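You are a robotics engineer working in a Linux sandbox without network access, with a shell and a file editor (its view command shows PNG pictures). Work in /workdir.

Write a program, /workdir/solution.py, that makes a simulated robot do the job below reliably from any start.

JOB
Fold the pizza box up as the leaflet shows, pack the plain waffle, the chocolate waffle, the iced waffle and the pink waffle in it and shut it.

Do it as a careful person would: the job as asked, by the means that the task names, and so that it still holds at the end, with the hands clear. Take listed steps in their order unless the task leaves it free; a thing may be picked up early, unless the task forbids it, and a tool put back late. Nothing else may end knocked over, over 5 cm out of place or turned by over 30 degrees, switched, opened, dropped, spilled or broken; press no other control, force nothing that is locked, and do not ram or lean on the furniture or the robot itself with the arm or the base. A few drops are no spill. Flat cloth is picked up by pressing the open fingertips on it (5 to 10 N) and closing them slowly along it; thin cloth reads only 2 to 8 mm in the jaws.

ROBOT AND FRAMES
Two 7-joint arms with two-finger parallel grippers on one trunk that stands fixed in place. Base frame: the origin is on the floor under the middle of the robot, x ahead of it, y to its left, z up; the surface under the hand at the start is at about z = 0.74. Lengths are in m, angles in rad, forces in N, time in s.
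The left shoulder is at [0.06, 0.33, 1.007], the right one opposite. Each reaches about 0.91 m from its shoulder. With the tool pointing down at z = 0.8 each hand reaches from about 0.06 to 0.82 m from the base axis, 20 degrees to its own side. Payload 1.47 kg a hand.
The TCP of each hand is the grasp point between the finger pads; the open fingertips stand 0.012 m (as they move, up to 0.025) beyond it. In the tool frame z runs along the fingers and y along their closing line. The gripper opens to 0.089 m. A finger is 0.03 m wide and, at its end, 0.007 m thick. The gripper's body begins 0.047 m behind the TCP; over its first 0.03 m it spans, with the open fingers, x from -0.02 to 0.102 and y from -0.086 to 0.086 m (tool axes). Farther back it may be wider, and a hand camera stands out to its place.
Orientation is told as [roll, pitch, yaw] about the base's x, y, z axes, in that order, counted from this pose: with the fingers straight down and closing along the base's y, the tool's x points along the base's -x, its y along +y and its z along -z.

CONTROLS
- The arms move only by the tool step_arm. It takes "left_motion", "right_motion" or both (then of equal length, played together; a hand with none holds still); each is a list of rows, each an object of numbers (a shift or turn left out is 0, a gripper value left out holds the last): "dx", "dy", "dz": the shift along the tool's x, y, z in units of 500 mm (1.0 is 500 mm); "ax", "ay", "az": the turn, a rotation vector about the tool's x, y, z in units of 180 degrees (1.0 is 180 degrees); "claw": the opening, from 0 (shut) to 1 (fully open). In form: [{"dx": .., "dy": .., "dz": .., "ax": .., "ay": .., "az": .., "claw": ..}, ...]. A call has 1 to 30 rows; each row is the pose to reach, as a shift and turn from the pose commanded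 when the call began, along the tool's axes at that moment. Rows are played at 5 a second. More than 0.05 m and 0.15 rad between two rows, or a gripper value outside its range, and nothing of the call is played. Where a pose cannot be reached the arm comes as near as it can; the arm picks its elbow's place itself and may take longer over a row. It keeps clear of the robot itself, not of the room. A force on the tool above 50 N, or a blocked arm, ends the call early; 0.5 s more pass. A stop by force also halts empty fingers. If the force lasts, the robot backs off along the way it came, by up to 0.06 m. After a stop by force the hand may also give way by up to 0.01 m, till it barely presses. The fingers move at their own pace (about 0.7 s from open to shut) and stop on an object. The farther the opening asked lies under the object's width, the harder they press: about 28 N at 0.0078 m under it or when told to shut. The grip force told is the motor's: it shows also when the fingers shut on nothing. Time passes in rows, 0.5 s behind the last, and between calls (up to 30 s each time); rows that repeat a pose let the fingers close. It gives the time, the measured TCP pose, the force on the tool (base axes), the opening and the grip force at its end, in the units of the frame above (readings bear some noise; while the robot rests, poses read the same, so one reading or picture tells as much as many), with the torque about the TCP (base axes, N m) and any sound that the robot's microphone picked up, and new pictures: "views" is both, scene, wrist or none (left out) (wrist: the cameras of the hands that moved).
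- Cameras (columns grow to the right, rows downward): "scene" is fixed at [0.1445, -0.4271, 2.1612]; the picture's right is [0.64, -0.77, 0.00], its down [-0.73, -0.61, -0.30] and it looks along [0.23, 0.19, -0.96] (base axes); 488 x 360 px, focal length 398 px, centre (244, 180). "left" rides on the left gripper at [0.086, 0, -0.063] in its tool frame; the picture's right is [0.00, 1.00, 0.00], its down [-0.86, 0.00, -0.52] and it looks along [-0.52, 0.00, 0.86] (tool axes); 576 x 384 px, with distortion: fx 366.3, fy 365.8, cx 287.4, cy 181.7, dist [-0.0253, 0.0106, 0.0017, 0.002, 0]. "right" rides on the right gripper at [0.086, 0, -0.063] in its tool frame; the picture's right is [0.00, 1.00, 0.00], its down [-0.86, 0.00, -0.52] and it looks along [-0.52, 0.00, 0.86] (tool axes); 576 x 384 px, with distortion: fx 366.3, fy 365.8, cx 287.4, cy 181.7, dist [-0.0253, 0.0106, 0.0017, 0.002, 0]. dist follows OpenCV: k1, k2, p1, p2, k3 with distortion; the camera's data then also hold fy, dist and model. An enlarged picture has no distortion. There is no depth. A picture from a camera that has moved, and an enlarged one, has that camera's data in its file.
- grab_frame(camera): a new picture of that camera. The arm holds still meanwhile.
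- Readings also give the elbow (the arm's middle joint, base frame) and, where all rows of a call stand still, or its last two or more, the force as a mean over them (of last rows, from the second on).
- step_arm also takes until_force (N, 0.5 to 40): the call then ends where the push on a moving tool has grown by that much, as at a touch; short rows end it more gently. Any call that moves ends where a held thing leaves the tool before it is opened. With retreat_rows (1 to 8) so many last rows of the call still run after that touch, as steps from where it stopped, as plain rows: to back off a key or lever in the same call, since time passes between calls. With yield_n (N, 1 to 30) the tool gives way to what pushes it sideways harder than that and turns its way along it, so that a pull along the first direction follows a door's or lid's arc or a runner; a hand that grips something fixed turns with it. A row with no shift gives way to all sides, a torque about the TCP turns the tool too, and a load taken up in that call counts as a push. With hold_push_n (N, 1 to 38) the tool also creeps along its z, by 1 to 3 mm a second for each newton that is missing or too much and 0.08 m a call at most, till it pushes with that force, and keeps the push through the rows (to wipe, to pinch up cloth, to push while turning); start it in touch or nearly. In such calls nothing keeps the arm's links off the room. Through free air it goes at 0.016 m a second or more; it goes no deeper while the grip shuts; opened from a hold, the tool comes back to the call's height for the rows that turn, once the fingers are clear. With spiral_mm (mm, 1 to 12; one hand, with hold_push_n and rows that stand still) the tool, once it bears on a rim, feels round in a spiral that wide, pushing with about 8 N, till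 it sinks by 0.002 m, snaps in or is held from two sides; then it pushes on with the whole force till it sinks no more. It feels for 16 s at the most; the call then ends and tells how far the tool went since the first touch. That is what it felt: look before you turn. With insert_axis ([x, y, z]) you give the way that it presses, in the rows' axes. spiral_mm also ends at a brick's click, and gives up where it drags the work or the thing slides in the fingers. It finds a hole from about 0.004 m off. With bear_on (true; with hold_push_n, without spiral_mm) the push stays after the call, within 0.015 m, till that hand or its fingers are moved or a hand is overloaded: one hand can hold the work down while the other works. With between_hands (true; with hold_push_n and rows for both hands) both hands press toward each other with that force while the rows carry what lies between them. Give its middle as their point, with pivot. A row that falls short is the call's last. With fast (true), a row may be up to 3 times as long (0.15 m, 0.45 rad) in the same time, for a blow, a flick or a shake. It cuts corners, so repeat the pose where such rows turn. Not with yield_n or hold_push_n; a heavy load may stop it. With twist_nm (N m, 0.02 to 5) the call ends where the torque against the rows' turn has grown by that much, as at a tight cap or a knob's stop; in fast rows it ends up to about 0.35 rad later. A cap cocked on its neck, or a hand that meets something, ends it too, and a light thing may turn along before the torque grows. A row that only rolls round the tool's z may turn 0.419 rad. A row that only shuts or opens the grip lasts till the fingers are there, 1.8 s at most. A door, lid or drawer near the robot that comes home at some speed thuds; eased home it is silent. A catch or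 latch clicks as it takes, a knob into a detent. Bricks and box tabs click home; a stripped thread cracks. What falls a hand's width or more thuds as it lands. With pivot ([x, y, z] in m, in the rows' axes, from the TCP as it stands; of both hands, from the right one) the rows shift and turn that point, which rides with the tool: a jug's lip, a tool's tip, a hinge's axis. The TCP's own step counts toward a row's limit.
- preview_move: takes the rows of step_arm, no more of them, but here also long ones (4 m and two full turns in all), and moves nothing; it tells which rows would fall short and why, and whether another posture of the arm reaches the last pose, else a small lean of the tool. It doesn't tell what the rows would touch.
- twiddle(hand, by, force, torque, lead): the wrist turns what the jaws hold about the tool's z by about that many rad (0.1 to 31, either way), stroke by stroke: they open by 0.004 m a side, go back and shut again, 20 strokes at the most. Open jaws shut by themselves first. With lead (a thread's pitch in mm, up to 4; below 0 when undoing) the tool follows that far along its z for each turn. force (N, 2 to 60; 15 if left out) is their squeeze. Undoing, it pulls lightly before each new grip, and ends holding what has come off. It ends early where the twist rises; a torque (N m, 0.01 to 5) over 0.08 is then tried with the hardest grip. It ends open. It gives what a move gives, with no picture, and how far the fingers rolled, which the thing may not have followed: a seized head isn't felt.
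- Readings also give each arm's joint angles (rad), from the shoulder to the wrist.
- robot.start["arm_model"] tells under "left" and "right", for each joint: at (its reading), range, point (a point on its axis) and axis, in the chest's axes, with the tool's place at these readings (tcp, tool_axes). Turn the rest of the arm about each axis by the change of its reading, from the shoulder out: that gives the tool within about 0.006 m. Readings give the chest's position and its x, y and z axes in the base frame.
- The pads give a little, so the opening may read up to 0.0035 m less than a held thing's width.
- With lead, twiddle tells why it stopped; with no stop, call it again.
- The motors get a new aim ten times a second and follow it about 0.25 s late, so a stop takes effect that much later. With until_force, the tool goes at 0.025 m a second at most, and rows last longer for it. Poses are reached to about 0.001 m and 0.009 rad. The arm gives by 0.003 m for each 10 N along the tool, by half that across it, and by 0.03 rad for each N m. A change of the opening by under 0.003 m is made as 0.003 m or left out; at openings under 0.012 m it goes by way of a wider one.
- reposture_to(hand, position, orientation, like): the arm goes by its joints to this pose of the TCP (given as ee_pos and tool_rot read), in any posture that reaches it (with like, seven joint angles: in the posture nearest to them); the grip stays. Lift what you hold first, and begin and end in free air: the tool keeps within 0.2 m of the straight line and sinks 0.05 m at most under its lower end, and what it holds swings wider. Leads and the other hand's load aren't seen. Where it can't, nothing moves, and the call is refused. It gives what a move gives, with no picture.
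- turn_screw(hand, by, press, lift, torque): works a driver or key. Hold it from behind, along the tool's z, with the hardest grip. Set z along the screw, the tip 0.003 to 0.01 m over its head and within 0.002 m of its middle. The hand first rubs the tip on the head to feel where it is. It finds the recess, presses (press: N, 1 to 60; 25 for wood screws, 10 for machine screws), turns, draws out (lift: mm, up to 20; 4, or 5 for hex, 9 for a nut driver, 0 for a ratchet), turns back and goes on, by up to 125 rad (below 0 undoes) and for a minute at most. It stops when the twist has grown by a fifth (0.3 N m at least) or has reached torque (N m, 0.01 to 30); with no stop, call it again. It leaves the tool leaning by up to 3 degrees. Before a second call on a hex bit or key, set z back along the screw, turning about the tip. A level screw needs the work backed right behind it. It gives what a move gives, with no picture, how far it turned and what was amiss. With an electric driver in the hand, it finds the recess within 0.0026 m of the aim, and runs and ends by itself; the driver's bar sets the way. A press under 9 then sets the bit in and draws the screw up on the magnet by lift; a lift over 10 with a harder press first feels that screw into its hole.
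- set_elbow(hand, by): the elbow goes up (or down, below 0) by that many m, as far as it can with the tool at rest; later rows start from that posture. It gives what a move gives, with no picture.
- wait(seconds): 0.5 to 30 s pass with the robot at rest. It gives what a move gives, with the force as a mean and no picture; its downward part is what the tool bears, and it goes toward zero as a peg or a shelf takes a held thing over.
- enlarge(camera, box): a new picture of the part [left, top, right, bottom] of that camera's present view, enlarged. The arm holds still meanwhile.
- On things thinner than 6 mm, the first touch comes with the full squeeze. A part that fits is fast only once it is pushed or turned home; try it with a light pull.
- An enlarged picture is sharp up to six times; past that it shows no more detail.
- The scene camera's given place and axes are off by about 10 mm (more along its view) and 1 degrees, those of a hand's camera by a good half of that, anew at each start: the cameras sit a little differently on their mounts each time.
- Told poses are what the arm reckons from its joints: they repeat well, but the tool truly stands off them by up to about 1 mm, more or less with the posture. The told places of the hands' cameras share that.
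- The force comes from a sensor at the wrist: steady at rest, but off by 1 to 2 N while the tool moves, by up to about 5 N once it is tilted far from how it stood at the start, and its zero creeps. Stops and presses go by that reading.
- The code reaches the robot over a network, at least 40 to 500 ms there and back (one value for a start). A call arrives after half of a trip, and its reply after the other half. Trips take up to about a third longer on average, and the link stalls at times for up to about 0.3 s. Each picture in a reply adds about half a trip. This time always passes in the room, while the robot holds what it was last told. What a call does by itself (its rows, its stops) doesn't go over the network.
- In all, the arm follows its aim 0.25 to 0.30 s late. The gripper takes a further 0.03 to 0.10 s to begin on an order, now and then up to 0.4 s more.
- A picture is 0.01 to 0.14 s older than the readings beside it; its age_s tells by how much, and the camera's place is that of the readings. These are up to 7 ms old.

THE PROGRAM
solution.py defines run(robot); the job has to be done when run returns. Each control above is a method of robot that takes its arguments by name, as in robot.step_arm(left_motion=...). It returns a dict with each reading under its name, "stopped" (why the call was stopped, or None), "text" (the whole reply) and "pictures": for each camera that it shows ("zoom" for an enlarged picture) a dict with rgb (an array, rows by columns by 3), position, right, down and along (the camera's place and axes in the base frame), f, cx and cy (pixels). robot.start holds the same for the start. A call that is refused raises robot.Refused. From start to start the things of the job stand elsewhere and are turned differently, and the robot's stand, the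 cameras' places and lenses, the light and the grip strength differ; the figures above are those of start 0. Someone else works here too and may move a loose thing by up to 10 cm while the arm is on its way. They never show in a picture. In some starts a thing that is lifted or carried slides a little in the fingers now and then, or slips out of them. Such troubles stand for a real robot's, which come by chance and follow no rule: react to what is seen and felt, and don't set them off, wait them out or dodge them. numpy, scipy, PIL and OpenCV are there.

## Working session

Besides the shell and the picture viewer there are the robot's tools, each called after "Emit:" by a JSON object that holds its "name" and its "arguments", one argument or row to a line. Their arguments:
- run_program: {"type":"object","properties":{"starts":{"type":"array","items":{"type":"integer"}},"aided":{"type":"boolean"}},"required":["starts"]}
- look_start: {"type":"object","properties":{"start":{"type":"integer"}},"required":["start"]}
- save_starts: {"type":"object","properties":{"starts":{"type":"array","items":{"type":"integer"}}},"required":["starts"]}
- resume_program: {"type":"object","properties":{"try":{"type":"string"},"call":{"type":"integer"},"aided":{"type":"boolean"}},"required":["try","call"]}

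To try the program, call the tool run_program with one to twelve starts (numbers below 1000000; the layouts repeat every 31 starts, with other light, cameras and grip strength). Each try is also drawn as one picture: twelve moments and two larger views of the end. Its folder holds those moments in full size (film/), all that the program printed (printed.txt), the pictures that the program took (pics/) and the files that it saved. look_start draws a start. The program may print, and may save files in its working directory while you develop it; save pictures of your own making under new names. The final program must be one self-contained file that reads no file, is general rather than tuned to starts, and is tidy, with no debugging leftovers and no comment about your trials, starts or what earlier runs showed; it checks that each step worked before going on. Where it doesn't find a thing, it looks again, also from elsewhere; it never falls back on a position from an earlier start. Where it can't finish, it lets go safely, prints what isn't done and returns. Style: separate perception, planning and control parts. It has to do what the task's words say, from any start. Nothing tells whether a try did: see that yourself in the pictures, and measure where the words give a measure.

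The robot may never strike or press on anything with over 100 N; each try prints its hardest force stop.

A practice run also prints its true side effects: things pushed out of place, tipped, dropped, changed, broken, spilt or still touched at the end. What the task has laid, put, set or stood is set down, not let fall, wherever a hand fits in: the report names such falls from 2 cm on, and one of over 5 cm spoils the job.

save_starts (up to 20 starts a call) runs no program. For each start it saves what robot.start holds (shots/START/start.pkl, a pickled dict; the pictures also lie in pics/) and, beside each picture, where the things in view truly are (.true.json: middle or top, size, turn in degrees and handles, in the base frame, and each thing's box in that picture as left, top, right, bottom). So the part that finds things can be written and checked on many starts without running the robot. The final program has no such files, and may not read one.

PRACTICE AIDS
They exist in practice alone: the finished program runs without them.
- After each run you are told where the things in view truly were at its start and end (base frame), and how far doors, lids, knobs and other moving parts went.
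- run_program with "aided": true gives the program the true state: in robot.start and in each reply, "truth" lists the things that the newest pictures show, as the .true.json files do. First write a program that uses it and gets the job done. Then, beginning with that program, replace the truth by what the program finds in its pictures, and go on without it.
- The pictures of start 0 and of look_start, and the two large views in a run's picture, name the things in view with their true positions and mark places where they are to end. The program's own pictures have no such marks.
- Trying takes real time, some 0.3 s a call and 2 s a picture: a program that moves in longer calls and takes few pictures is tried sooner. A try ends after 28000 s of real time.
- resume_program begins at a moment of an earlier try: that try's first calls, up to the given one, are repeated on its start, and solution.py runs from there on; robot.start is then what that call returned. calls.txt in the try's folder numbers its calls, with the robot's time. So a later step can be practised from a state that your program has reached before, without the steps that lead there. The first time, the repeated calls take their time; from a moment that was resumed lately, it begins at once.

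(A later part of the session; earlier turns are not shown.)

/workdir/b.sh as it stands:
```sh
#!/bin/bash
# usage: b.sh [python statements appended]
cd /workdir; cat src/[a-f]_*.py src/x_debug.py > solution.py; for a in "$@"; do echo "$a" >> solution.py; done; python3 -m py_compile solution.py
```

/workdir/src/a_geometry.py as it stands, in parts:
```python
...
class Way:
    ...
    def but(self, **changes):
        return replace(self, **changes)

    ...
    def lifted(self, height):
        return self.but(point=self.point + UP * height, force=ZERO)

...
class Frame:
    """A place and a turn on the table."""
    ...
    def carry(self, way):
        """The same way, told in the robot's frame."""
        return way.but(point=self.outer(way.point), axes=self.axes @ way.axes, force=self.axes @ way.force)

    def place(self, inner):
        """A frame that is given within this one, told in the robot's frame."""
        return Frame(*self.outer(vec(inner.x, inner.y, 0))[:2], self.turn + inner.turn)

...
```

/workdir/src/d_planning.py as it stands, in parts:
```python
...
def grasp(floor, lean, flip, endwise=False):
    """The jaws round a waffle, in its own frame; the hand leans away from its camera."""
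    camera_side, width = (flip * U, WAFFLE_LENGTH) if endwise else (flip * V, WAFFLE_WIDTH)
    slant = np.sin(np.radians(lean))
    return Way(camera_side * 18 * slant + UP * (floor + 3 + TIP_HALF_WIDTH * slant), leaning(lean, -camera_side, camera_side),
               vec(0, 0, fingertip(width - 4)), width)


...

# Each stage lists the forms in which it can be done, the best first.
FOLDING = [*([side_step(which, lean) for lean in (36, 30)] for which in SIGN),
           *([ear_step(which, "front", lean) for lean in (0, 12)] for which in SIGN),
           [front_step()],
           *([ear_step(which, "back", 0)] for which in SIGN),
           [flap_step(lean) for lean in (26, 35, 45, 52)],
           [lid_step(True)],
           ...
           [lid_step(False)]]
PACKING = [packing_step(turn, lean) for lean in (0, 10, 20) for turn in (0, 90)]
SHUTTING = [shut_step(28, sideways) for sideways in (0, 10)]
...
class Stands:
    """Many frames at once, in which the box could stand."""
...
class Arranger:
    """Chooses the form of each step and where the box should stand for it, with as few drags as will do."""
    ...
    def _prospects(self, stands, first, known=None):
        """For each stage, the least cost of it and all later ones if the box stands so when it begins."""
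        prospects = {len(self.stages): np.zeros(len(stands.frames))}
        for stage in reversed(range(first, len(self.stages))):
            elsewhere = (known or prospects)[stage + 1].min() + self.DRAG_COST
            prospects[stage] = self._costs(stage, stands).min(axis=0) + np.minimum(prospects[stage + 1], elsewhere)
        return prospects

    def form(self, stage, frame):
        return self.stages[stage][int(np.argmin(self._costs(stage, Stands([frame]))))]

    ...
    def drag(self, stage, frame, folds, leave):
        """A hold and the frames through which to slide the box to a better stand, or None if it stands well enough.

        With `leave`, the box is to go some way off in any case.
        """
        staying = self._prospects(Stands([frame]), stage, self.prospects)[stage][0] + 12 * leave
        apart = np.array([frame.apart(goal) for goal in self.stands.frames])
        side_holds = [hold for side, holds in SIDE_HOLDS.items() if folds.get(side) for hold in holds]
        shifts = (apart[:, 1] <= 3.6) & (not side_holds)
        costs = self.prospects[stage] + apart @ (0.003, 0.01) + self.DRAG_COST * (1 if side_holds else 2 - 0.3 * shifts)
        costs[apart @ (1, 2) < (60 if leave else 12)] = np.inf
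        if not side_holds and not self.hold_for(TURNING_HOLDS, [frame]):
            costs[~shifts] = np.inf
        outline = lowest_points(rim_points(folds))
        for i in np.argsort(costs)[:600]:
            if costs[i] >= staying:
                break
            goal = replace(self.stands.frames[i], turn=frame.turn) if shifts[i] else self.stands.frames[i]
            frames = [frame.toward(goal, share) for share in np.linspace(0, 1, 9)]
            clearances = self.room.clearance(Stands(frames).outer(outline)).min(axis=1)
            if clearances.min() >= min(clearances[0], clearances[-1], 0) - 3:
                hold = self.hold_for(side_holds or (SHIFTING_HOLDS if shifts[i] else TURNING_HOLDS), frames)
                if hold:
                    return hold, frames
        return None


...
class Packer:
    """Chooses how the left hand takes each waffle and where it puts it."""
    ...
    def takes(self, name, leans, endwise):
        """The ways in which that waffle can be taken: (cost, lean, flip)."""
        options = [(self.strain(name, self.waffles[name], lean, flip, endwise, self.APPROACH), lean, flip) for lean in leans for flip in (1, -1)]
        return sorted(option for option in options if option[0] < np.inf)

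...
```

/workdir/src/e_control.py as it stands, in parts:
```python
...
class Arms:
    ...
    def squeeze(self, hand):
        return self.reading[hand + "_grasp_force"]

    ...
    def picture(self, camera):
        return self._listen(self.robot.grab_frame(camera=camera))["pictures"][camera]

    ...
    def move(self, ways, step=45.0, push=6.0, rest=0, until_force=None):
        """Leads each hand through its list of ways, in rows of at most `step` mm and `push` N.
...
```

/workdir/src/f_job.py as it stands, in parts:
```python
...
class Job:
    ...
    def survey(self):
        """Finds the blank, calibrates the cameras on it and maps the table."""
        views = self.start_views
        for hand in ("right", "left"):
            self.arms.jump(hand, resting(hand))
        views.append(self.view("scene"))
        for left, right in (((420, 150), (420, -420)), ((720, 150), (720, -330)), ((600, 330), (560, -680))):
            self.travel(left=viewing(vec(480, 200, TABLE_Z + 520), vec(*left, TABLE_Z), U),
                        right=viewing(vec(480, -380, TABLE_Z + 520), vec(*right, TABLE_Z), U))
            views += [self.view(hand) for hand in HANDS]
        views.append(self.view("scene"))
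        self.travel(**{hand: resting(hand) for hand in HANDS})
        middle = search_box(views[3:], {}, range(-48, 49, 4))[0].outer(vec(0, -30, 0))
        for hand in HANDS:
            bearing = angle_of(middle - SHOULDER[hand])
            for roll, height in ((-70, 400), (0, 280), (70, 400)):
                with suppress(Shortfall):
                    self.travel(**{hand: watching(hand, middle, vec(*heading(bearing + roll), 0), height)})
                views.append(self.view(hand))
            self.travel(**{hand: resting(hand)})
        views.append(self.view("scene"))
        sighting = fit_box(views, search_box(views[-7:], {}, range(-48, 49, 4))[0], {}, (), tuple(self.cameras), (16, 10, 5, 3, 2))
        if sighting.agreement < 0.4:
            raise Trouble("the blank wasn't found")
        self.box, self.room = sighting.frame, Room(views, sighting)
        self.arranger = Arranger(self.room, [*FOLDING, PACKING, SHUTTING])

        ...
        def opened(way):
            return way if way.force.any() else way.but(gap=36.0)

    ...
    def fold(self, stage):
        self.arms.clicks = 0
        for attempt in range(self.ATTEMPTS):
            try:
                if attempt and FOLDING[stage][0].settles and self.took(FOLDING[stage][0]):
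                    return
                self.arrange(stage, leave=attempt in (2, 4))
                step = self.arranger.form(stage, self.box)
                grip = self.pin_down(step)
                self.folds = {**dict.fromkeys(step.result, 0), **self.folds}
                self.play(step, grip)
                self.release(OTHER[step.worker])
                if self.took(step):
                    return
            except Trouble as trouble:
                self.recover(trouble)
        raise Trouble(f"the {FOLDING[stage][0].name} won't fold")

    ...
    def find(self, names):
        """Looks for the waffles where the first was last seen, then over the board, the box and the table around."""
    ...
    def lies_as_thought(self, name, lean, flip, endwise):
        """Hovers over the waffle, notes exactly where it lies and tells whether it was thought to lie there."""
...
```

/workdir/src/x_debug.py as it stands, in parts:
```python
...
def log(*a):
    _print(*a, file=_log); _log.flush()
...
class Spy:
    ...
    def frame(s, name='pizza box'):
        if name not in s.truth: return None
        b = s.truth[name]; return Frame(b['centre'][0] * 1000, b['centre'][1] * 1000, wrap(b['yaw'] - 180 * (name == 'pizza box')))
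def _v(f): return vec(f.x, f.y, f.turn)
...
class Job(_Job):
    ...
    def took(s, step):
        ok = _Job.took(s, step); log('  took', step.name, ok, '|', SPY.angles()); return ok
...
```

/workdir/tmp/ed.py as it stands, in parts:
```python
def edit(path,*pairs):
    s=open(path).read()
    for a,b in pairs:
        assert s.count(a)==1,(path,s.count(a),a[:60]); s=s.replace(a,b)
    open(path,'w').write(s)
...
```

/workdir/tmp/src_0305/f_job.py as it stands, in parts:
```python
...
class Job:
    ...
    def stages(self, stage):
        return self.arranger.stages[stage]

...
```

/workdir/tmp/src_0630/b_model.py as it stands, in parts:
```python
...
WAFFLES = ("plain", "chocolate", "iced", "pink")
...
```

```bash
cd /workdir; cat src/x_debug.py; cat tmp/ed.py; cat tmp/plan2.py; cat tmp/plan3.py
```

```text
import pickle as _pickle, traceback as _tb, glob as _glob, os as _os, time as _time
_log = open('log.txt', 'w'); _print = print
def log(*a):
    _print(*a, file=_log); _log.flush()
def print(*a):
    _print(*a); log('!!', *a)
np.set_printoptions(precision=1, suppress=True, linewidth=200)
SHORT = {'left side': 'fS', 'right side': 'nS', 'left front ear': 'fF', 'right front ear': 'nF', 'left back ear': 'fB', 'right back ear': 'nB', 'front wall': 'FW', 'wall top': 'WT', 'inner wall': 'IW', 'back wall': 'BW', 'lid': 'LID', 'left lid wing': 'fW', 'right lid wing': 'nW', 'lid flap': 'FL'}
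_jl = open('joints.txt', 'w')
def print_joints(n, name, r):
    if 'left_joint angles' in r and name != 'grab_frame':
        _print(n, name, round(r['time_s']), *[f"| {np.round(np.array(r[h + '_ee_pos']) * 1000).astype(int).tolist()} {np.round(r[h + '_joint angles'], 1).tolist()} gap {r[h + '_opening'] * 1000:.1f} sq {r[h + '_grasp_force']} F {np.round(r[h + '_ft_force']).astype(int).tolist()}" for h in HANDS], file=_jl); _jl.flush()
    if name == 'reposture_to' and n > 2: log(f'   #{n} jump')
class Spy:
    def __init__(s, robot, n=0): s.robot, s.start, s.Refused, s.n, s.t, s.truth, s.last = robot, robot.start, robot.Refused, n, 0, {}, {}; s.fresh = set()
    def __getattr__(s, name):
        def call(**kw):
            s.n += 1
            r = getattr(s.robot, name)(**kw); s.t = r.get('time_s', s.t); s.last = r
            s.truth.update({t['name']: t for t in r.get('truth') or []}); s.fresh = {t['name'] for t in r.get('truth') or []}
            print_joints(s.n, name, r)
            for line in r['text'].splitlines():
                if re.search('reach|leant|heard|left the tool|stopp|blocked|slid|slip', line) and not ('until_force' in kw and 'reach' not in line and 'leant' not in line): log(f'   #{s.n} note:', line[:200])
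            return r
        return call
    def angles(s):
        return ' '.join(f'{v}={s.truth["pizza box " + k]["now"]:.0f}' for k, v in SHORT.items() if 'pizza box ' + k in s.fresh and abs(s.truth['pizza box ' + k]['now']) > 1.5
                        and not (v in ('fS', 'nS', 'fF', 'nF', 'fB', 'nB', 'FW', 'WT', 'IW') and abs(s.truth['pizza box ' + k]['now'] - 89.5) < 4.6))
    def frame(s, name='pizza box'):
        if name not in s.truth: return None
        b = s.truth[name]; return Frame(b['centre'][0] * 1000, b['centre'][1] * 1000, wrap(b['yaw'] - 180 * (name == 'pizza box')))
def _v(f): return vec(f.x, f.y, f.turn)
def _err(f, t, period=360): return '' if t is None else np.r_[t.inner(f.origin)[:2], wrap(f.turn - t.turn, period)]
_fit = fit_box
def fit_box(views, *a, **k):
    s = _fit(views, *a, **k)
    log(f'  #{SPY.n} fit', '+'.join(v.camera for v in views[:2]), _v(s.frame), f'agr {s.agreement:.2f} err', _err(s.frame, SPY.frame()), *([np.array([s.folds[k] for k in ('back wall', 'lid', 'flap')])] if 'lid' in s.folds else [])); return s
_fw = find_waffle
def find_waffle(view, name, near, reach, box, floor=None):
    w = _fw(view, name, near, reach, box, floor); t = SPY.truth.get(name + ' waffle', {})
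    log(f'  #{SPY.n} spot', name, *([_v(w.frame), w.floor, 'in box', box.inner(w.frame.origin)[:2], 'err', _err(w.frame, SPY.frame(name + ' waffle'), 180)] if w else []), t.get('centre'), t.get('tilt')); return w
_press = Arms.press
def _p(s, hand, grip):
    g = _press(s, hand, grip)
    if grip.force.any(): log(f'  #{SPY.n} press', hand, round(grip.force[2]), '->', round(g.force[2], 1), 'dz', round(g.point[2] - grip.point[2], 1), s.force(hand))
    return g
Arms.press = _p
_ov = Arms.overshoot
def _o(s, hand, way):
    c = _ov(s, hand, way); log('    edge', round(c @ unit(way.force * (1, 1, 0)), 1)); return c
Arms.overshoot = _o
_Job = Job
class Job(_Job):
    def save(s, tag):
        log(f'== {tag} call {SPY.n} t={SPY.t:.0f}', SPY.angles())
        if s.room: _pickle.dump(dict(tag=tag, n=SPY.n, mounts={k: c.mount for k, c in s.cameras.items()}, woods={k: c.wood_colour for k, c in s.cameras.items()}, folds=s.folds, box=_v(s.box), room={k: v for k, v in s.room.__dict__.items() if k != 'board'}, board=_v(s.room.board),
                          waffles={n: (_v(w.frame), w.floor) for n, w in s.waffles.items()}, way={h: w.__dict__ for h, w in s.arms.way.items()}, sent=s.arms.sent, pos=s.arms.reading['left_ee_pos'] + s.arms.reading['right_ee_pos']), open(f'state_{tag}.pkl', 'wb'))
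    def fold(s, stage): s.save(stage); _Job.fold(s, stage)
    def pack(s): s.save(12); _Job.pack(s)
    def shut(s): s.save(13); _Job.shut(s); s.save(14)
    def took(s, step):
        ok = _Job.took(s, step); log('  took', step.name, ok, '|', SPY.angles()); return ok
    def lid_opening(s):
        o = _Job.lid_opening(s); log('  opening', round(o, 1), round(s.folds['flap']), SPY.angles()); return o
    def slide(s, hold, frames):
        log('  slide', _v(frames[0]), _v(frames[-1]), 'two' if 'left' in hold else 'press' if hold['right'].force.any() else 'pinch ' + ('far' if hold['right'].point[0] > 0 else 'near')); _Job.slide(s, hold, frames)
    def play(s, step, grip=None):
        move = s.arms.move; stage = [f for f in s.arranger.stages if f[0].name == step.name][0]
        log('  play', step.name, 'form', [x.strokes[-2] is step.strokes[-2] for x in stage].index(True), 'margin', s.arranger.margins(step, s.folds, Stands([s.box])))
        def spy(ways, *a, **k):
            r = move(ways, *a, **k)
            if k.get('push'):
                if VERBOSE: SPY.grab_frame(camera='scene')
                h = step.worker if step.worker in ways else OTHER[step.worker]; B = s.box.axes.T
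                if VERBOSE or step.name == 'shut' or ways[h][-1].force.any(): log(f'    #{SPY.n}', np.round(B @ ways[h][-1].force), np.round(B @ s.arms.force(h)), np.round(B @ s.arms.force(OTHER[h])), _err(SPY.frame(), s.box) if SPY.frame() else '', SPY.angles())
            return r
        s.arms.move = spy
        try: _Job.play(s, step, grip)
        finally: s.arms.move = move
    def take(s, name, carry):
        log('  take', name, carry.lean, carry.flip, carry.endwise, s.box.inner(carry.goal.frame.origin))
        g = _Job.take(s, name, carry); log('   gap', g.gap, s.arms.reading['left_opening'], s.arms.squeeze('left')); return g
VERBOSE = False; RESUME = TEST = None; UNTIL = 99
_run = run
def run(robot):
    global SPY
    SPY = Spy(robot)
    try:
        if not RESUME: return _run(SPY)
        st = _pickle.load(open(RESUME, 'rb')); SPY.n = st['n']
        SPY.start = {**_pickle.load(open('/workdir/shots/0/start.pkl', 'rb')), 'pictures': {}}
        job = Job(SPY); job.arms.reading = robot.start
        job.cameras = {k: Calibration(m, *([st['woods'][k]] if 'woods' in st else [])) for k, m in st['mounts'].items()}; job.folds = st['folds']; job.box = Frame(*st['box'])
        job.room = Room.__new__(Room); job.room.__dict__.update(st['room']); job.room.board = Frame(*st['board'])
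        job.arms.way = {h: Way(**w) for h, w in st['way'].items()}; job.arms.sent = st['sent']
        job.waffles = {n: Waffle(Frame(*f), z) for n, (f, z) in st.get('waffles', {}).items()}
        job.arranger = Arranger(job.room, [*FOLDING, PACKING, SHUTTING])
        if TEST: return TEST(job)
        for stage in range(st['tag'], min(UNTIL + 1, 12)): job.fold(stage)
        if st['tag'] <= 12 <= UNTIL: job.pack()
        if UNTIL >= 13: job.shut()
    except Exception:
        log(_tb.format_exc()[-900:])
    finally:
        log('end', SPY.t, SPY.angles())
def edit(path,*pairs):
    s=open(path).read()
    for a,b in pairs:
        assert s.count(a)==1,(path,s.count(a),a[:60]); s=s.replace(a,b)
    open(path,'w').write(s)
def between(path,a,b,new):
    s=open(path).read(); i=s.index(a); j=s.index(b,i) if b else len(s); open(path,'w').write(s[:i]+new+s[j:])
C,D,E,F,X=('/workdir/src/'+n+'.py' for n in ('c_perception','d_planning','e_control','f_job','x_debug'))
exec(open('tmp/lib.py').read())
L=pickle.load(open('tmp/layouts.pkl','rb')); g=TABLE_GRID
def board_of(T):
    if 'waffle board' in T: b=T['waffle board']; return Frame(b['centre'][0]*1000,b['centre'][1]*1000,b['yaw'])
    c=np.mean([T[n+' waffle']['centre'] for n in WAFFLES],0); return Frame(c[0]*1000,c[1]*1000,T['plain waffle']['yaw']-3)
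def room(i):
    l=L[i]; r=Room.__new__(Room); r.place_board(board_of(l['T']))
    lab,n=ndimage.label(l['things']&(r.from_board>24)); X=g.points()[...,0]
    k=max(range(1,n+1),key=lambda k:(lab==k).sum()*(X[lab==k].mean()>l['edge'][0]+350))
    r.from_stand=Room._distance(np.maximum.accumulate(lab==k,axis=0)); r.right_end=l['end'] if i not in (2,8,12,10,7,6,9) else min(l['end'],-700)
    P=g.points(); r.within_table=-Room._distance((P[...,0]>np.mean(l['edge'])-2)&(P[...,0]<np.mean(l['edge'])+700)&(P[...,1]>r.right_end)&(P[...,1]<300)); return r
for i in map(int,sys.argv[1:]):
    t0=time.time(); r=room(i); A=Arranger(r,[*FOLDING,PACKING,SHUTTING]); t=f'{time.time()-t0:.0f}s'; f=Frame(*L[i]['box'])
    for s in range(14):
        for _ in range(3):
          w=A.drag(s,f,A.folds[s],False)
          if not w: break
          if w:
            f=w[1][-1]; t+=f' ->{"2" if "left" in w[0] else "F" if w[0]["right"].point[0]>0 else ""}({f.x:.0f},{f.y:.0f},{f.turn:.0f})'
        st=A.form(s,f); k=[x is st for x in A.stages[s]].index(True); m=A.margins(st,A.folds[s],Stands([f]))[0]; t+=f' {min(m,99):.0f}'+"'"*k
        if s==12: fp=f
    W={n:Waffle(Frame(w['centre'][0]*1000,w['centre'][1]*1000,w['yaw']),8) for n in WAFFLES for w in [L[i]['T'][n+' waffle']]}
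    t0=time.time(); P=Packer(r,fp,W); pl=[P.plan(WAFFLES,k) for k in (0,90)]; t+=f' | {[round(float(p[0]),1) for p in pl]} {time.time()-t0:.0f}s'
    if min(p[0] for p in pl)>=20:
        for n in WAFFLES:
            try: c=P.relay(n); t+=f' {c.lean}{"L" if c.endwise else "W"}'
            except Trouble as e: t+=f' {e}'
    print(i,t,flush=True)
exec(open('tmp/lib.py').read())
L=pickle.load(open('tmp/layouts.pkl','rb')); g=TABLE_GRID
def board_of(T):
    if 'waffle board' in T: b=T['waffle board']; return Frame(b['centre'][0]*1000,b['centre'][1]*1000,b['yaw'])
    c=np.mean([T[n+' waffle']['centre'] for n in WAFFLES],0); return Frame(c[0]*1000,c[1]*1000,T['plain waffle']['yaw']-3)
def room(i):
    l=L[i]; r=Room.__new__(Room); r.place_board(board_of(l['T']))
    lab,n=ndimage.label(l['things']&(r.from_board>24)); X=g.points()[...,0]
    k=max(range(1,n+1),key=lambda k:(lab==k).sum()*(X[lab==k].mean()>l['edge'][0]+350))
    r.from_stand=Room._distance(np.maximum.accumulate(lab==k,axis=0)); r.right_end=l['end'] if i not in (2,8,12,10,7,6,9) else min(l['end'],-700)
    P=g.points(); r.within_table=-Room._distance((P[...,0]>np.mean(l['edge'])-2)&(P[...,0]<np.mean(l['edge'])+700)&(P[...,1]>r.right_end)&(P[...,1]<300)); return r
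FOLDING[0],FOLDING[1]=FOLDING[1],FOLDING[0]
for i in map(int,sys.argv[1:]):
    t0=time.time(); r=room(i); A=Arranger(r,[*FOLDING,PACKING,SHUTTING]); t=f'{time.time()-t0:.0f}s'; f=Frame(*L[i]['box'])
    for s in range(14):
        for _ in range(3):
          w=A.drag(s,f,A.folds[s],False)
          if not w: break
          if w:
            f=w[1][-1]; t+=f' ->{"2" if "left" in w[0] else "F" if w[0]["right"].point[0]>0 else ""}({f.x:.0f},{f.y:.0f},{f.turn:.0f})'
        st=A.form(s,f); k=[x is st for x in A.stages[s]].index(True); m=A.margins(st,A.folds[s],Stands([f]))[0]; t+=f' {min(m,99):.0f}'+"'"*k
        if s==12: fp=f
    W={n:Waffle(Frame(w['centre'][0]*1000,w['centre'][1]*1000,w['yaw']),8) for n in WAFFLES for w in [L[i]['T'][n+' waffle']]}
    t0=time.time(); P=Packer(r,fp,W); pl=[P.plan(WAFFLES,k) for k in (0,90)]; t+=f' | {[round(float(p[0]),1) for p in pl]} {time.time()-t0:.0f}s'
    if min(p[0] for p in pl)>=20:
        for n in WAFFLES:
            try: c=P.relay(n); t+=f' {c.lean}{"L" if c.endwise else "W"}'
            except Trouble as e: t+=f' {e}'
    print(i,t,flush=True)
```

```bash
cd /workdir; grep -h '!!' runs/07[3-9]*/log.txt | sed 's/[0-9.]\+/N/g' | cut -c1-110 | sort | uniq -c | sort -rn | head -20; grep -l "in the fingers" runs/*/log.txt; ls runs/078_start1071; grep -n -A14 '== 12' runs/078_start1071/log.txt | cut -c1-200; cat tmp/wdata2.py; cat tmp/lib.py; cat tmp/g1.py
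```

```text
     24 !! trying again: the plain waffle isn't where it was
     20 !! trying again: the hand can't get at the plain waffle
     16 !! trying again: the pink waffle isn't where it was
     10 !! trying again: a move fell short: out of reach
      6 !! trying again: the box isn't to be seen
      6 !! trying again: a move fell short: stopped in row N (left hand): the arm was blocked; the commanded pose is n
      5 !! trying again: the front wall has slipped off the finger
      5 !! trying again: a move fell short: stopped in row N (right hand): the force on the tool passed its limit at N
      5 !! not done: not all the waffles are packed
      4 !! trying again: the pink waffle isn't in the fingers
      4 !! trying again: the iced waffle isn't in the fingers
      4 !! trying again: a move was stopped in row N (right hand): the force on the tool passed its limit at N N (the 
      3 !! trying again: a pose is out of reach
      3 !! trying again: a move was stopped in row N (left hand): the force on the tool passed its limit at N N (the r
      2 !! not done: the near wing won't fold
      2 !! not done: the lid won't fold
      2 !! not done: the front wall won't fold
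      1 !! trying again: the plain waffle isn't in the fingers
      1 !! trying again: the iced waffle isn't where it was
      1 !! trying again: a finger met something beside the plain waffle
runs/075_start362/log.txt
runs/076_start1030/log.txt
runs/076_start1036/log.txt
runs/076_start1038/log.txt
runs/076_start1044/log.txt
calls.txt
film
film.png
joints.txt
log.txt
pics
printed.txt
solution.py
state_0.pkl
state_1.pkl
state_10.pkl
state_11.pkl
state_12.pkl
state_2.pkl
state_3.pkl
state_4.pkl
state_5.pkl
state_6.pkl
state_7.pkl
state_8.pkl
state_9.pkl
182:== 12 call 484 t=1020 FL=47
183-  #486 fit right [ 415.8 -123.1   -6.9] agr 0.74 err [-0.1 -1.1  0.1]
184-  #488 spot plain [570. 113.  98.] 8.0 in box [124.8 252.9] err [-0.1 -1.   0. ] [0.571, 0.113, 0.757] 0
185-  #488 spot chocolate [562. 202. 272.] 8.0 in box [106.1 340.3] err [-2.  -0.9 -1. ] [0.563, 0.2, 0.757] 0
186-  #488 spot iced [695. 125. 271.] 8.0 in box [247.4 279.9] err [-1. -1.  0.] [0.696, 0.124, 0.757] 0
187-  #488 spot pink [687. 213. 277.] 8.0 in box [228.9 366.3] err [-1.1 -0.9  0. ] [0.688, 0.212, 0.757] 0
188-  #490 fit right [ 415.9 -123.3   -6.9] agr 0.78 err [ 0.1 -1.3  0.1]
189-  #492 spot plain [576. 114.  98.] 8.0 in box [130.3 254.9] err [ 2.7 -9.5  0. ] [0.585, 0.118, 0.757] 0
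190-  take plain 0 -1 False [44.  34.5  0. ]
191-   gap 47.0 0.0479 2.1
192-  #498 fit right [ 415.8 -123.3   -6.9] agr 0.63 err [-0.1 -1.3  0.1]
193-  #504 spot plain [0.483, -0.097, 0.774] 37
194-!! trying again: the plain waffle isn't where it was
195-  #509 fit right [ 415.7 -122.1   -6.9] agr 0.79 err [-0.3 -0.1  0.1]
196-  #511 spot plain [ 483.7 -110.2   84. ] 3.0 in box [66.1 20. ] err [13.   2.3  1. ] [0.483, -0.097, 0.774] 37
exec(open('tmp/lib.py').read())
import re,os
def pics_of(run):
    P=sorted(glob.glob(f'{run}/pics/*.png'),key=lambda p:int(os.path.basename(p).split('_')[0])); P=[p[:-4] for p in P if not os.path.basename(p).startswith('000')]
    N=[int(l.split()[0]) for l in open(run+'/calls.txt') if 'grab_frame' in l]
    return dict(zip(N[::-1],P[::-1]))
def cases(run):
    if not os.path.exists(run+'/state_12.pkl'): return []
    st=pickle.load(open(run+'/state_12.pkl','rb')); L=open(run+'/log.txt').read(); L=L[L.index('== 12'):].split('== 13')[0]; pics=pics_of(run); out=[]; box=Frame(*st['box']); prev=''; last={}; calls={int(l.split()[0]):l for l in open(run+'/calls.txt')}
    for l in L.splitlines():
        m=re.search(r'fit right \[([^\]]*)\]',l)
        if m: box=Frame(*map(float,m[1].split()))
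        m=re.match(r'  #(\d+) spot (\w+) (?:\[([^\]]*)\] (\S+) in box .* err \[([^\]]*)\] )?\[(0\.\d+, -?[\d.]+, [\d.]+)\] (\d+)',l)
        if m:
            n=int(m[1]); c=vec(*eval(m[6]))*1000; turn=None
            if m[3]: turn=float(m[3].split()[2])-float(m[5].split()[2])
            z=json.load(open(pics[n]+'.json'))['position'][2]*1000-740
            out.append(dict(run=run[-4:],n=n,name=m[2],pic=pics[n],mount=st['mounts']['left'],wood=st['woods']['left'],box=box,T=Frame(c[0],c[1],turn),z=c[2]-749.5,tilt=int(m[7]),hover=z<230))
    return out
def view_of(c):
    p=json.load(open(c['pic']+'.json')); p['rgb']=cv2.imread(c['pic']+'.png')[:,:,::-1]; return View('left',p,Calibration(c['mount'],c['wood']))
CASES=[c for r in sorted(glob.glob('runs/07[6-9]_*')+glob.glob('runs/0[89]*')) for c in cases(r)]
COL={"wood":(60,60,140),"plain":(0,200,255),"chocolate":(20,50,90),"iced":(255,255,255),"pink":(200,130,255),"board":(110,110,110),"card":(120,170,190),"finger":(0,0,0)}
def show(c):
    v=view_of(c); g=Grid.around(c['T'].origin,96,0.5); h=c['z']+19
    o=v.sample(v.rgb,v.project(g.points(h)))[:,:,::-1].astype('u1'); T=v.tints(Grid.around(c['T'].origin,96,2.),h-6); t=np.zeros((97,97,3),'u1')
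    for k,m in T.items(): t[m]=COL[k]
    return np.hstack([v.rgb[:,:,::-1].astype('u1'),o[:384,:384],cv2.resize(t,(384,384),interpolation=0)])
import pickle,glob,json,time,sys
for f in sorted(glob.glob('/workdir/src/[a-f]_*.py')): exec(compile(open(f).read(),f,'exec'))
np.set_printoptions(precision=2,suppress=True,linewidth=200)
def draw(view,s,scale=2,search=3):
    im=cv2.resize(view.rgb[:,:,::-1].astype('u1'),None,fx=scale,fy=scale,interpolation=cv2.INTER_CUBIC)
    for p in faces(s.folds): cv2.polylines(im,[np.round(((view.project(s.frame.outer(p))+.5)*scale-.5)*16).astype('i4')],True,(255,120,0),1,cv2.LINE_AA,4)
    r=Rim(view,s.frame,s.folds,search)
    for t in r.targets: cv2.circle(im,tuple(np.round((t+.5)*scale-.5).astype(int)),1,(0,255,0),-1)
    return im
def load_view(path,mounts):
    p=json.load(open(path+'.json')); p['rgb']=cv2.imread(path+'.png')[:,:,::-1]; return View(path.split('_')[-1],p,Calibration(mounts[path.split('_')[-1]]))
exec(open('tmp/lib.py').read())
def load_state(path):
    st=pickle.load(open(path,'rb')); r=Room.__new__(Room); r.__dict__.update(st['room']); r.board=Frame(*st['board']); return st,r
if __name__=='__main__':
    st,r=load_state('runs/076_start1050/state_12.pkl'); box=Frame(*st['box'])
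    W={'plain':Waffle(Frame(555,193,113),8),'chocolate':Waffle(Frame(585,111,109),8),'iced':Waffle(Frame(438,150,106),8),'pink':Waffle(Frame(468,67,112),8)}
    P=Packer(r,box,W); print(st['board'])
    for lean in (0,10,20,30):
      for flip in (1,-1):
        way=W['plain'].frame.carry(grasp(8,lean,flip,False)); pts=hand_points(way.but(gap=66),13); pts=pts[pts[:,2]<TABLE_Z+260]
        print(lean,flip,[spare_reach('left',way.tcp+UP*h,way.axes[:,2]) for h in (0,80)],lean_and_roll('left',way)[1],P.headroom(pts,'plain'),(TABLE_GRID.lookup(r.from_stand,pts)+.45*(pts[:,2]-TABLE_Z)).min()-10)
    im=np.zeros((*r.from_stand.shape,3),'u1'); im[r.within_table>0]=(60,80,140); im[r.from_board<0]=(120,120,120); im[r.from_stand<0]=(255,255,255)
    im=cv2.resize(im[::-1,::-1],None,fx=2,fy=2,interpolation=0); sc=cv2.imread(sorted(glob.glob('runs/076_start1050/pics/*scene.png'))[-1]); sc=cv2.resize(sc,(748,552))
    cv2.imwrite('tmp/a.png',np.hstack([im,sc]))
```

```bash
cd /workdir; for r in runs/07[3-9]*; do for f in $r/*.txt; do grep -i -h -E "someone|slid|slip" $f 2>/dev/null | grep -v "slide \[" | cut -c1-220 | sed "s|^|$(basename $r) $(basename $f) |"; done; done | head -30
```

```text
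074_start21 log.txt !! trying again: the front wall has slipped off the finger
074_start21 log.txt !! trying again: the front wall has slipped off the finger
074_start21 log.txt !! trying again: the front wall has slipped off the finger
074_start21 log.txt !! trying again: the front wall has slipped off the finger
074_start21 printed.txt trying again: the front wall has slipped off the finger
074_start21 printed.txt trying again: the front wall has slipped off the finger
074_start21 printed.txt trying again: the front wall has slipped off the finger
074_start21 printed.txt trying again: the front wall has slipped off the finger
074_start6 log.txt !! trying again: the front wall has slipped off the finger
074_start6 printed.txt trying again: the front wall has slipped off the finger
```

```bash
cd /workdir; for r in 076_start1030 076_start1036 076_start1038 076_start1044; do echo $r; grep -m1 -B6 -A8 "in the fingers" runs/$r/log.txt | cut -c1-170; done
```

```text
076_start1030
  #298 fit right [499.7 -63.1   0.2] agr 0.55 err [-0.3 -0.1  0.2]
  #303 spot iced [ 530.3 -102.    90. ] 3.0 in box [ 30.4 -39. ] err [-0.  14.7  0. ] [0.545, -0.102, 0.752] 0
  #306 spot iced [ 544.3 -102.    90. ] 3.0 in box [ 44.4 -39.1] err [-0.   0.7  0. ] [0.545, -0.102, 0.752] 0
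  #309 spot iced [ 545.3 -102.    90. ] 3.0 in box [ 45.4 -39.1] err [-0.  -0.3  0. ] [0.545, -0.102, 0.752] 0
  take iced 0 -1 False [ 44.  -38.5   0. ]
   #313 note: stopped in row 6 (left hand): the held thing left the tool; the commanded pose is now the measured one
!! trying again: the iced waffle isn't in the fingers
  #319 fit right [499.8 -63.2   0.2] agr 0.74 err [-0.2 -0.2  0.2]
  #321 spot iced [ 544.3 -103.1   90. ] 3.0 in box [ 44.4 -40.1] err [-0.1 -0.3 -1. ] [0.544, -0.103, 0.752] 0
  #321 spot pink [0.516, 0.332, 0.757] 0
  #323 spot pink [517. 332.  78.] 8.0 in box [ 18.5 395.2] err [ 0.2 -1.   0. ] [0.516, 0.332, 0.757] 0
  #326 spot iced [ 530.3 -102.1   90. ] 3.0 in box [ 30.4 -39. ] err [ 1.1 13.7 -1. ] [0.544, -0.103, 0.752] 0
  #329 spot iced [ 544.3 -102.1   90. ] 3.0 in box [ 44.4 -39.1] err [ 0.9 -0.3 -1. ] [0.544, -0.103, 0.752] 0
  #332 spot iced [ 530.3 -103.1   90. ] 3.0 in box [ 30.4 -40. ] err [ 0.1 13.7 -1. ] [0.544, -0.103, 0.752] 0
  #335 spot iced [ 544.3 -102.1   90. ] 3.0 in box [ 44.4 -39.1] err [ 0.9 -0.3 -1. ] [0.544, -0.103, 0.752] 0
076_start1036
  #322 fit right [519.  -40.7   0.4] agr 0.80 err [-0.  -0.7  0.4]
  #327 spot iced [631. 271. 354.] 0.0 in box [114.4 310.8] err [ 0.1 -1.   0. ] [0.631, 0.272, 0.749] 0
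  #330 spot iced [635. 272. 354.] 0.0 in box [118.4 311.8] err [4.  0.4 0. ] [0.631, 0.272, 0.749] 0
  take iced 0 -1 False [-44.   34.5   0. ]
   gap 47.0 0.0476 2.6
   #335 note: stopped in row 7 (left hand): the held thing left the tool; the commanded pose is now the measured one
!! trying again: the iced waffle isn't in the fingers
  #341 fit right [518.7 -40.1   0.6] agr 0.77 err [-0.3 -0.1  0.6]
  #343 spot iced [598. 219. 336.] 0.0 in box [ 81.8 258.3] err [ 0.4 -0.9  1. ] [0.598, 0.22, 0.749] 0
  #343 spot pink [0.745, 0.244, 0.757] 0
  #345 spot pink [744. 244. 352.] 8.0 in box [228.1 281.9] err [-1.  -0.2  1. ] [0.745, 0.244, 0.757] 0
  #348 spot iced [601. 218. 335.] 0.0 in box [ 84.8 257.3] err [ 3.6 -0.5  0. ] [0.598, 0.22, 0.749] 0
  take iced 0 1 False [-44.   34.5   0. ]
!! trying again: the iced waffle isn't in the fingers
  #357 fit right [518.9 -40.1   0.5] agr 0.75 err [-0.1 -0.1  0.5]
076_start1038
  #315 spot chocolate [721. 149.  90.] 8.0 in box [201.7 189.2] err [1. 0. 1.] [0.721, 0.148, 0.757] 0
  #315 spot iced [594. 235.  87.] 8.0 in box [ 74.9 275.4] err [0.9 1.1 0. ] [0.595, 0.234, 0.757] 0
  #315 spot pink [596. 147.  93.] 8.0 in box [ 76.7 187.4] err [ 1.  -0.1  0. ] [0.596, 0.146, 0.757] 0
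  #318 spot plain [720. 236.  94.] 8.0 in box [200.9 276.2] err [0. 0. 0.] [0.72, 0.236, 0.757] 0
  take plain 0 -1 False [44.  34.5  0. ]
   #322 note: stopped in row 3 (left hand): the held thing left the tool; the commanded pose is now the measured one
!! trying again: the plain waffle isn't in the fingers
  #328 fit right [519.8 -38.9  -0.1] agr 0.69 err [-0.2  1.1 -0.1]
  #330 spot plain [719. 238.  94.] 8.0 in box [198.8 277.1] err [2.1 0.9 0. ] [0.72, 0.236, 0.757] 0
  #330 spot chocolate [721. 148.  90.] 8.0 in box [200.9 187.1] err [0. 0. 1.] [0.721, 0.148, 0.757] 0
  #330 spot iced [594. 235.  87.] 8.0 in box [ 73.8 274. ] err [0.9 1.1 0. ] [0.595, 0.234, 0.757] 0
  #330 spot pink [595. 147.  93.] 8.0 in box [ 74.9 186. ] err [1.1 0.9 0. ] [0.596, 0.146, 0.757] 0
  #333 spot plain [720. 238.  94.] 8.0 in box [199.8 277.1] err [ 2.  -0.1  0. ] [0.72, 0.236, 0.757] 0
  take plain 0 -1 False [44.  34.5  0. ]
   gap 47.0 0.048 2.3
076_start1044
  #283 fit right [531.4 -21.6   0.1] agr 0.55 err [0.4 0.4 0.1]
  #288 spot chocolate [488.4 -56.5  90. ] 3.0 in box [-43.  -34.8] err [2.5 0.6 0. ] [0.489, -0.059, 0.752] 0
  #291 spot iced [547. 387.   0.] 8.0 in box [ 16.5 408.5] err [-0.  1.  1.] [0.547, 0.386, 0.757] 0
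  take iced 0 1 False [ 44.  -38.5   0. ]
   gap 47.0 0.048 1.7
   #296 note: stopped in row 7 (left hand): the held thing left the tool; the commanded pose is now the measured one
!! trying again: the iced waffle isn't in the fingers
  #302 fit right [531.5 -20.4   0.1] agr 0.75 err [0.5 1.6 0.1]
  #304 spot iced [551. 300. 342.] 8.0 in box [ 19.9 320.4] err [-0.3  1.   0. ] [0.551, 0.299, 0.757] 0
  #304 spot pink [459. 382.   5.] 8.0 in box [-72.  402.5] err [0.1 1.  0. ] [0.459, 0.381, 0.757] 0
  #307 spot iced [551. 300. 342.] 8.0 in box [ 19.9 320.4] err [-0.3  1.   0. ] [0.551, 0.299, 0.757] 0
  take iced 0 1 False [ 44.  -38.5   0. ]
   gap 47.0 0.048 2.3
  #313 fit right [531.4 -20.7   0.1] agr 0.56 err [0.4 1.3 0.1]
  #318 spot iced [574.6 -56.9 270. ] 3.0 in box [ 43.1 -36.2] err [-1.1 -0.4  0. ] [0.575, -0.058, 0.752] 0
```

```bash
cd /workdir; cp -r src tmp/src_0750; cat > tmp/e8.py <<'EOF'
exec(open('tmp/ed.py').read())
edit(D,('''PACKING = [packing_step''','''ORDERS = [FOLDING, [FOLDING[1], FOLDING[0], *FOLDING[2:]]]
PACKING = [packing_step'''),
('''    def form(self, stage, frame):''','''    def staying(self, stage, frame):
        """The cost of all that is left, if the box isn't slid before this stage."""
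        return self._prospects(Stands([frame]), stage, self.prospects)[stage][0]

    def outlook(self, frame):
        """The cost of the whole job for a flat blank that lies so."""
        return min(self.staying(0, frame), self.prospects[0].min() + 2 * self.DRAG_COST)

    def form(self, stage, frame):'''),
('''staying = self._prospects(Stands([frame]), stage, self.prospects)[stage][0] + 12 * leave''','''staying = self.staying(stage, frame) + 12 * leave'''),
('''# Each stage lists the forms in which it can be done, the best first.''','''# Each stage lists the forms in which it can be done, the best first. Either side may be the first to go up.'''))
edit(F,('''        self.arranger = Arranger(self.room, [*FOLDING, PACKING, SHUTTING])''',
'''        arrangers = [Arranger(self.room, [*order, PACKING, SHUTTING]) for order in ORDERS]
        self.arranger = min(arrangers, key=lambda arranger: arranger.outlook(self.box))'''),
('''        self.arms.clicks = 0
        for attempt''','''        plain_form, self.arms.clicks = self.arranger.stages[stage][0], 0
        for attempt'''),
('''if attempt and FOLDING[stage][0].settles and self.took(FOLDING[stage][0]):''','''if attempt and plain_form.settles and self.took(plain_form):'''),
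('''{FOLDING[stage][0].name}''','''{plain_form.name}'''))
edit(X,('''folds=s.folds, box''','''order=int(s.arranger.stages[0] is not FOLDING[0]), folds=s.folds, box'''),
('''[*FOLDING, PACKING, SHUTTING])''','''[*ORDERS[st.get('order', 0)], PACKING, SHUTTING])'''))
EOF
python3 tmp/e8.py; sed -i "s/A=Arranger(r,\[\*FOLDING,PACKING,SHUTTING\]); t=f'{time.time()-t0:.0f}s'; f=Frame(\*L\[i\]\['box'\])/f=Frame(*L[i]['box']); As=[Arranger(r,[*o,PACKING,SHUTTING]) for o in ORDERS]; A=min(As,key=lambda a:a.outlook(f)); t=f'{time.time()-t0:.0f}s {[round(float(a.outlook(f)),1) for a in As]}'/" tmp/plan2.py
(python3 tmp/plan2.py $(seq 0 15) > tmp/p1.txt &  python3 tmp/plan2.py $(seq 16 30) > tmp/p2.txt; wait); cat tmp/p1.txt tmp/p2.txt | cut -c1-220
```

```text
0 6s [10.2, 8.0] 36 ->F(553,-220,-7) 15 17 ->(441,-180,0) 18 22 ->(409,-20,35) 13 22 22 22 23 ->(377,-20,0) 22 22 22 16 | [5.5, 0.0] 0s
1 7s [25.2, 21.3] ->(397,-260,14) 16 ->F(541,-220,0) 1' ->(509,-240,0) 12 ->(477,-260,14) 14' 19 3 ->F(349,-100,35) 21 21 21 6 ->F(397,-100,7) 17 17 17 17 | [5.5, 0.0] 0s
2 6s [6.5, 9.0] 20 ->(481,-120,0) 16 45 22 28 ->(481,-20,14) 33 23 33 33 23 ->(481,-20,0) 19 45 45 10 | [5.5, 0.0] 0s
3 7s [25.6, 25.9] ->(549,-280,20) 15 20 ->(565,-260,21) 17 ->(517,-240,35) 13 13 13 13 ->(501,-120,21) 12'' 12 12' ->(501,-160,-14) 11' 13 13'' 6' | [5.5, 0.7] 0s
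4 7s [10.1, 10.1] ->(537,-180,-15) 14 ->(425,-140,-14) 29 20 20 16 ->(441,-20,21) 14 18 18 18 18 ->(425,-20,7) 20 22 22 19 | [5.5, 0.0] 0s
5 7s [8.2, 8.2] ->(557,-220,-5) 19 17 29 ->(541,-20,0) 13 13 13 13 13 13 13 13 13 13 13 | [44.9, 42.8] 0s 38L 20W 20L 0W
6 7s [32.5, 32.5] ->(549,-300,-3) 10 34 27' ->(501,-260,28) 13' 9 13 13 ->(501,-160,7) 3''' 6 4' 3'' ->(517,-180,-28) 24 24''''' 2' | [7.3, 1.7] 0s
7 7s [4.3, 6.3] 50 ->(473,-20,14) 12 29 29 29 29 29 29 29 15 ->(473,-20,0) 29 29 29 29 | [5.5, 0.0] 0s
8 7s [10.0, 10.0] ->(561,-160,-7) 24 ->(465,-200,-7) 28 28 25' 32 ->(417,-40,35) 13 13 13 13 20 ->(417,-60,7) 24 24 24 24 | [5.5, 0.0] 0s
9 7s [6.8, 6.8] ->(545,-240,5) 15 30 48 ->(513,0,14) 29 29 29 18 29 29 29 8 29 29 29 | [84.2, 80.0] 0s 45L 20L 45L 20L
10 7s [7.9, 7.9] ->(533,-140,3) 19 16 29 28' 15 31 45 ->(533,-40,0) 29 34 11 36 34 36 10 | [5.5, 0.0] 0s
11 7s [4.5, 6.5] 17 ->(505,-160,14) 44 35 15 51 22 55 ->(473,-20,14) 29 29 15 16 29 29 10 | [5.5, 0.0] 0s
12 7s [4.6, 6.6] 19 ->(469,-120,-7) 29 29 16 16 ->(469,0,14) 29 29 29 29 14 13' 29 29 17 | [5.5, 0.0] 0s
13 8s [4.8, 6.5] 12 ->(517,-140,14) 29 29 16 29 29 29 ->(533,-20,0) 16 16 10 16 16 16 16 | [44.2, 40.0] 0s 30L 0W 20L 0W
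14 7s [12.2, 15.9] 20 ->(517,-220,14) 16 12 24' 19 35 46 ->(469,-120,14) 19' 19 18 19 19 19 15' | [5.5, 0.0] 0s
15 8s [23.9, 23.9] ->(533,-180,4) 9 28 45 12' 16 27 45 ->(533,-40,0) 24 24 11 24 24 24 ->(533,-20,-21) -4 | [5.5, 0.0] 0s
16 6s [3.2, 5.3] 60 ->(469,-40,14) 12 24 24 29 19 29 29 29 10 29 29 29 29 | [5.5, 1.3] 0s
17 7s [29.2, 22.6] ->(365,-220,-21) 28 ->F(493,-380,35) 4 ->F(413,-180,-7) 17' 24' 16 ->F(381,60,7) 12 12 12 12 ->(333,100,35) 6 ->(381,-100,0) 15 48 19 21 | [5.5, 0.0] 0s
18 7s [15.7, 15.7] ->(573,-220,-14) 26 ->(525,-220,14) 32 19 21' 11 43 45 ->(493,-100,7) 13' 13 3 13 13 13 10' | [5.5, 0.0] 0s
19 7s [10.4, 7.8] 8 ->F(553,-260,7) 17 23 ->(521,-220,14) 16' 24 29 29 ->(505,-20,7) 12 12 12 12 12 12 12 | [5.8, 3.0] 0s
20 7s [10.3, 8.0] 23 ->F(557,-260,7) 17 17 ->(477,-220,21) 21 22 16 ->(413,-40,28) 30 33 33 25 ->(413,-40,7) 37 37 37 19 | [5.5, 0.7] 0s
21 7s [4.0, 4.0] 3 37 65 63' 33 ->(517,0,7) 64 32 59 31 30 41 31 64 10 | [5.5, 0.0] 0s
22 7s [5.7, 5.7] 1 ->(469,-20,14) 15 29 29 29 29 29 29 29 11 4' 29 29 29 | [5.5, 0.0] 0s
23 7s [10.5, 7.5] 12 ->F(517,-160,21) 11 17 17 17 17 ->(469,-40,14) 17 17 17 10 ->(421,-120,14) 29 29 29 15 | [5.5, 0.0] 0s
24 7s [4.6, 6.3] 12 ->(501,-60,0) 18 69 36 32 26 51 36 68 ->(453,80,14) 18 16 20 20 12 | [5.5, 0.0] 0s
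25 7s [5.7, 7.1] 9 ->(525,-140,21) 20 29 28 29 29 29 ->(541,-20,0) 21 15 18 21 15 21 4 | [5.5, 0.0] 0s
26 7s [16.9, 16.9] ->(553,-260,16) 18 ->(505,-260,-7) 16 30 ->(489,-260,21) 37' 15 36 31 ->(489,-120,-14) 16 16 ->(537,-120,0) 5 ->(521,-160,-28) 12' 26 19''' 14' | [5.6, 1.3] 0s
27 7s [31.8, 20.7] ->(393,-240,7) 15 ->F(537,-220,0) 3 5 ->(441,-300,21) 25' 9 5 ->F(345,-120,35) 13 13 13 7 ->F(377,-160,14) 12' 28 18'''' 12 | [5.5, 100.0] 0s
28 7s [13.1, 12.9] ->(549,-280,0) 20 ->F(533,-200,14) 16 20 16' 20 45 43 ->(533,-80,0) 16' 16 9 16 16 16 4' | [5.5, 1.3] 0s
29 8s [10.9, 11.3] 23 ->(521,-160,21) 15 21 20 29 29 29 ->(505,-20,21) 13 13 13 ->(521,-80,0) 24 24 24 24' | [5.7, 5.7] 0s
30 7s [10.0, 6.9] 32 ->F(533,-180,7) 11 25 19' 12 25 ->(421,-40,28) 29 29 29 29 ->(421,-40,7) 18 18 18 18 | [5.5, 0.2] 0s
```

```bash
cd /workdir; cat > tmp/t1.py <<'EOF'
RESUME='/workdir/runs/078_start1071/state_12.pkl'
def TEST(job):
    job.find(WAFFLES); out=[]
    for name,lean,flip,offs in (('plain',0,-1,(0,12,-12)),('chocolate',0,1,(0,-22,8)),('iced',20,1,(0,22,-8)),('pink',10,-1,(0,12,-12))):
        flip=Packer(job.room,job.box,job.waffles).takes(name,(lean,),False)[0][2]
        for _ in range(3):
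            try: job.lies_as_thought(name,lean,flip,False); job.lies_as_thought(name,lean,flip,False); break
            except Trouble as t: log(t); job.find(WAFFLES)
        for off in offs:
            w=job.waffles[name]; fr=w.frame.place(Frame(0,off,0))
            grip=fr.carry(grasp(w.floor,lean,flip,False)); opened=grip.but(gap=66)
            job.arms.move({'left':[opened.lifted(24)]},20); a=job.arms.picture('left')
            job.arms.move({'left':[opened]},2,until_force=3); job.arms.move({'left':[grip.but(gap=47)]},rest=2); b=job.arms.picture('left')
            out.append(dict(name=name,off=off,lean=lean,flip=flip,frame=_v(fr),floor=w.floor,a=a,b=b,true=_v(SPY.frame(name+' waffle')),box=_v(job.box),mount=job.cameras['left'].mount,wood=job.cameras['left'].wood_colour))
            log(name,off,job.arms.squeeze('left'))
            job.arms.move({'left':[opened]},rest=2); job.arms.move({'left':[opened.lifted(24)]},10)
        job.arms.move({'left':[opened.lifted(70)]},20)
    _pickle.dump(out,open('close.pkl','wb'))
EOF
./b.sh "$(cat tmp/t1.py)"
```

```text
(no output)
```

Emit:
{"name": "resume_program", "arguments": {
  "try": "078_start1071",
  "call": 484,
  "aided": true
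}}

```text
start 1071: the program ran to its end; ended at 1185 s after 114 calls; force stops 2, the hardest at 52 N; side effects: none; picture: runs/080_start1071/film.png
truly, at the start (base frame, m): pizza box middle [0.42, -0.226, 0.741], turned 159.0 degrees; plain waffle middle [0.571, 0.113, 0.757], turned -82.0 degrees; pizza box inside top [0.419, -0.228, 0.743], turned 159.0 degrees; chocolate waffle middle [0.563, 0.2, 0.757], turned -87.0 degrees; iced waffle middle [0.696, 0.124, 0.757], turned -89.0 degrees; pink waffle middle [0.688, 0.212, 0.757], turned -83.0 degrees; pizza box front wall middle [0.467, -0.105, 0.741], turned to -0.0 degrees (shut 90.0, open 0.0); pizza box right side middle [0.303, -0.181, 0.741], turned to 0.0 degrees (shut 90.0, open 0.0); pizza box wall top middle [0.477, -0.079, 0.741], turned to 0.0 degrees (shut 90.0, open 0.0); pizza box left side middle [0.537, -0.272, 0.741], turned to 0.0 degrees (shut 90.0, open 0.0); pizza box right front ear middle [0.351, -0.057, 0.741], turned to -0.0 degrees (shut 90.0, open 0.0); pizza box inner wall middle [0.487, -0.054, 0.741], turned to 0.0 degrees (shut 90.0, open 0.0); pizza box back wall middle [0.372, -0.348, 0.741], turned to -0.0 degrees (shut 90.0, open 0.0); pizza box left front ear middle [0.585, -0.149, 0.741], turned to -0.0 degrees (shut 90.0, open 0.0); pizza box right back ear middle [0.255, -0.302, 0.741], turned to 0.0 degrees (shut 90.0, open 0.0); pizza box left back ear middle [0.489, -0.393, 0.741], turned to 0.0 degrees (shut 90.0, open 0.0)
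truly, at the end (base frame, m): pizza box middle [0.414, -0.123, 0.741], turned 173.0 degrees; plain waffle middle [0.6, 0.122, 0.757], turned -82.0 degrees; pizza box inside top [0.414, -0.125, 0.743], turned 173.0 degrees; chocolate waffle middle [0.564, 0.199, 0.757], turned -87.0 degrees; iced waffle middle [0.696, 0.124, 0.757], turned -89.0 degrees; pink waffle middle [0.688, 0.211, 0.757], turned -83.0 degrees; waffle board middle [0.629, 0.162, 0.744], turned -85.0 degrees; pizza box lid flap middle [0.374, -0.451, 0.883], turned to 47.4 degrees (shut 90.0, open 0.0); pizza box left lid wing middle [0.48, -0.364, 0.832], turned to 98.0 degrees (shut 90.0, open 0.0); pizza box lid middle [0.385, -0.359, 0.814], turned to 1.5 degrees (shut 90.0, open 0.0); pizza box right lid wing middle [0.292, -0.341, 0.832], turned to 96.0 degrees (shut 90.0, open 0.0); pizza box left front ear middle [0.499, -0.03, 0.766], turned to 89.6 degrees (shut 90.0, open 0.0); pizza box wall top middle [0.427, -0.021, 0.79], turned to 86.7 degrees (shut 90.0, open 0.0); pizza box front wall middle [0.427, -0.017, 0.766], turned to 89.4 degrees (shut 90.0, open 0.0); pizza box back wall middle [0.399, -0.25, 0.753], turned to 28.0 degrees (shut 90.0, open 0.0); pizza box inner wall middle [0.427, -0.024, 0.766], turned to 92.4 degrees (shut 90.0, open 0.0)
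truly, parts that move: pizza box front wall turns from 90 (shut) to 0 (open) degrees: -0 at the start, -0 to 90.9 on the way, 89.4 at the end; pizza box right side turns from 90 (shut) to 0 (open) degrees: 0 at the start, 0 to 162.3 on the way, 90.6 at the end; pizza box wall top turns from 90 (shut) to 0 (open) degrees: 0 at the start, 0 to 97.1 on the way, 86.7 at the end; pizza box left side turns from 90 (shut) to 0 (open) degrees: 0 at the start, 0 to 161.7 on the way, 89.5 at the end; pizza box right front ear turns from 90 (shut) to 0 (open) degrees: -0 at the start, -78.8 to 168.6 on the way, 89.6 at the end; pizza box inner wall turns from 90 (shut) to 0 (open) degrees: 0 at the start, 0 to 100.2 on the way, 92.4 at the end; pizza box back wall turns from 90 (shut) to 0 (open) degrees: -0 at the start, -0 to 90 on the way, 28 at the end; pizza box left front ear turns from 90 (shut) to 0 (open) degrees: -0 at the start, -78.9 to 165 on the way, 89.6 at the end
```

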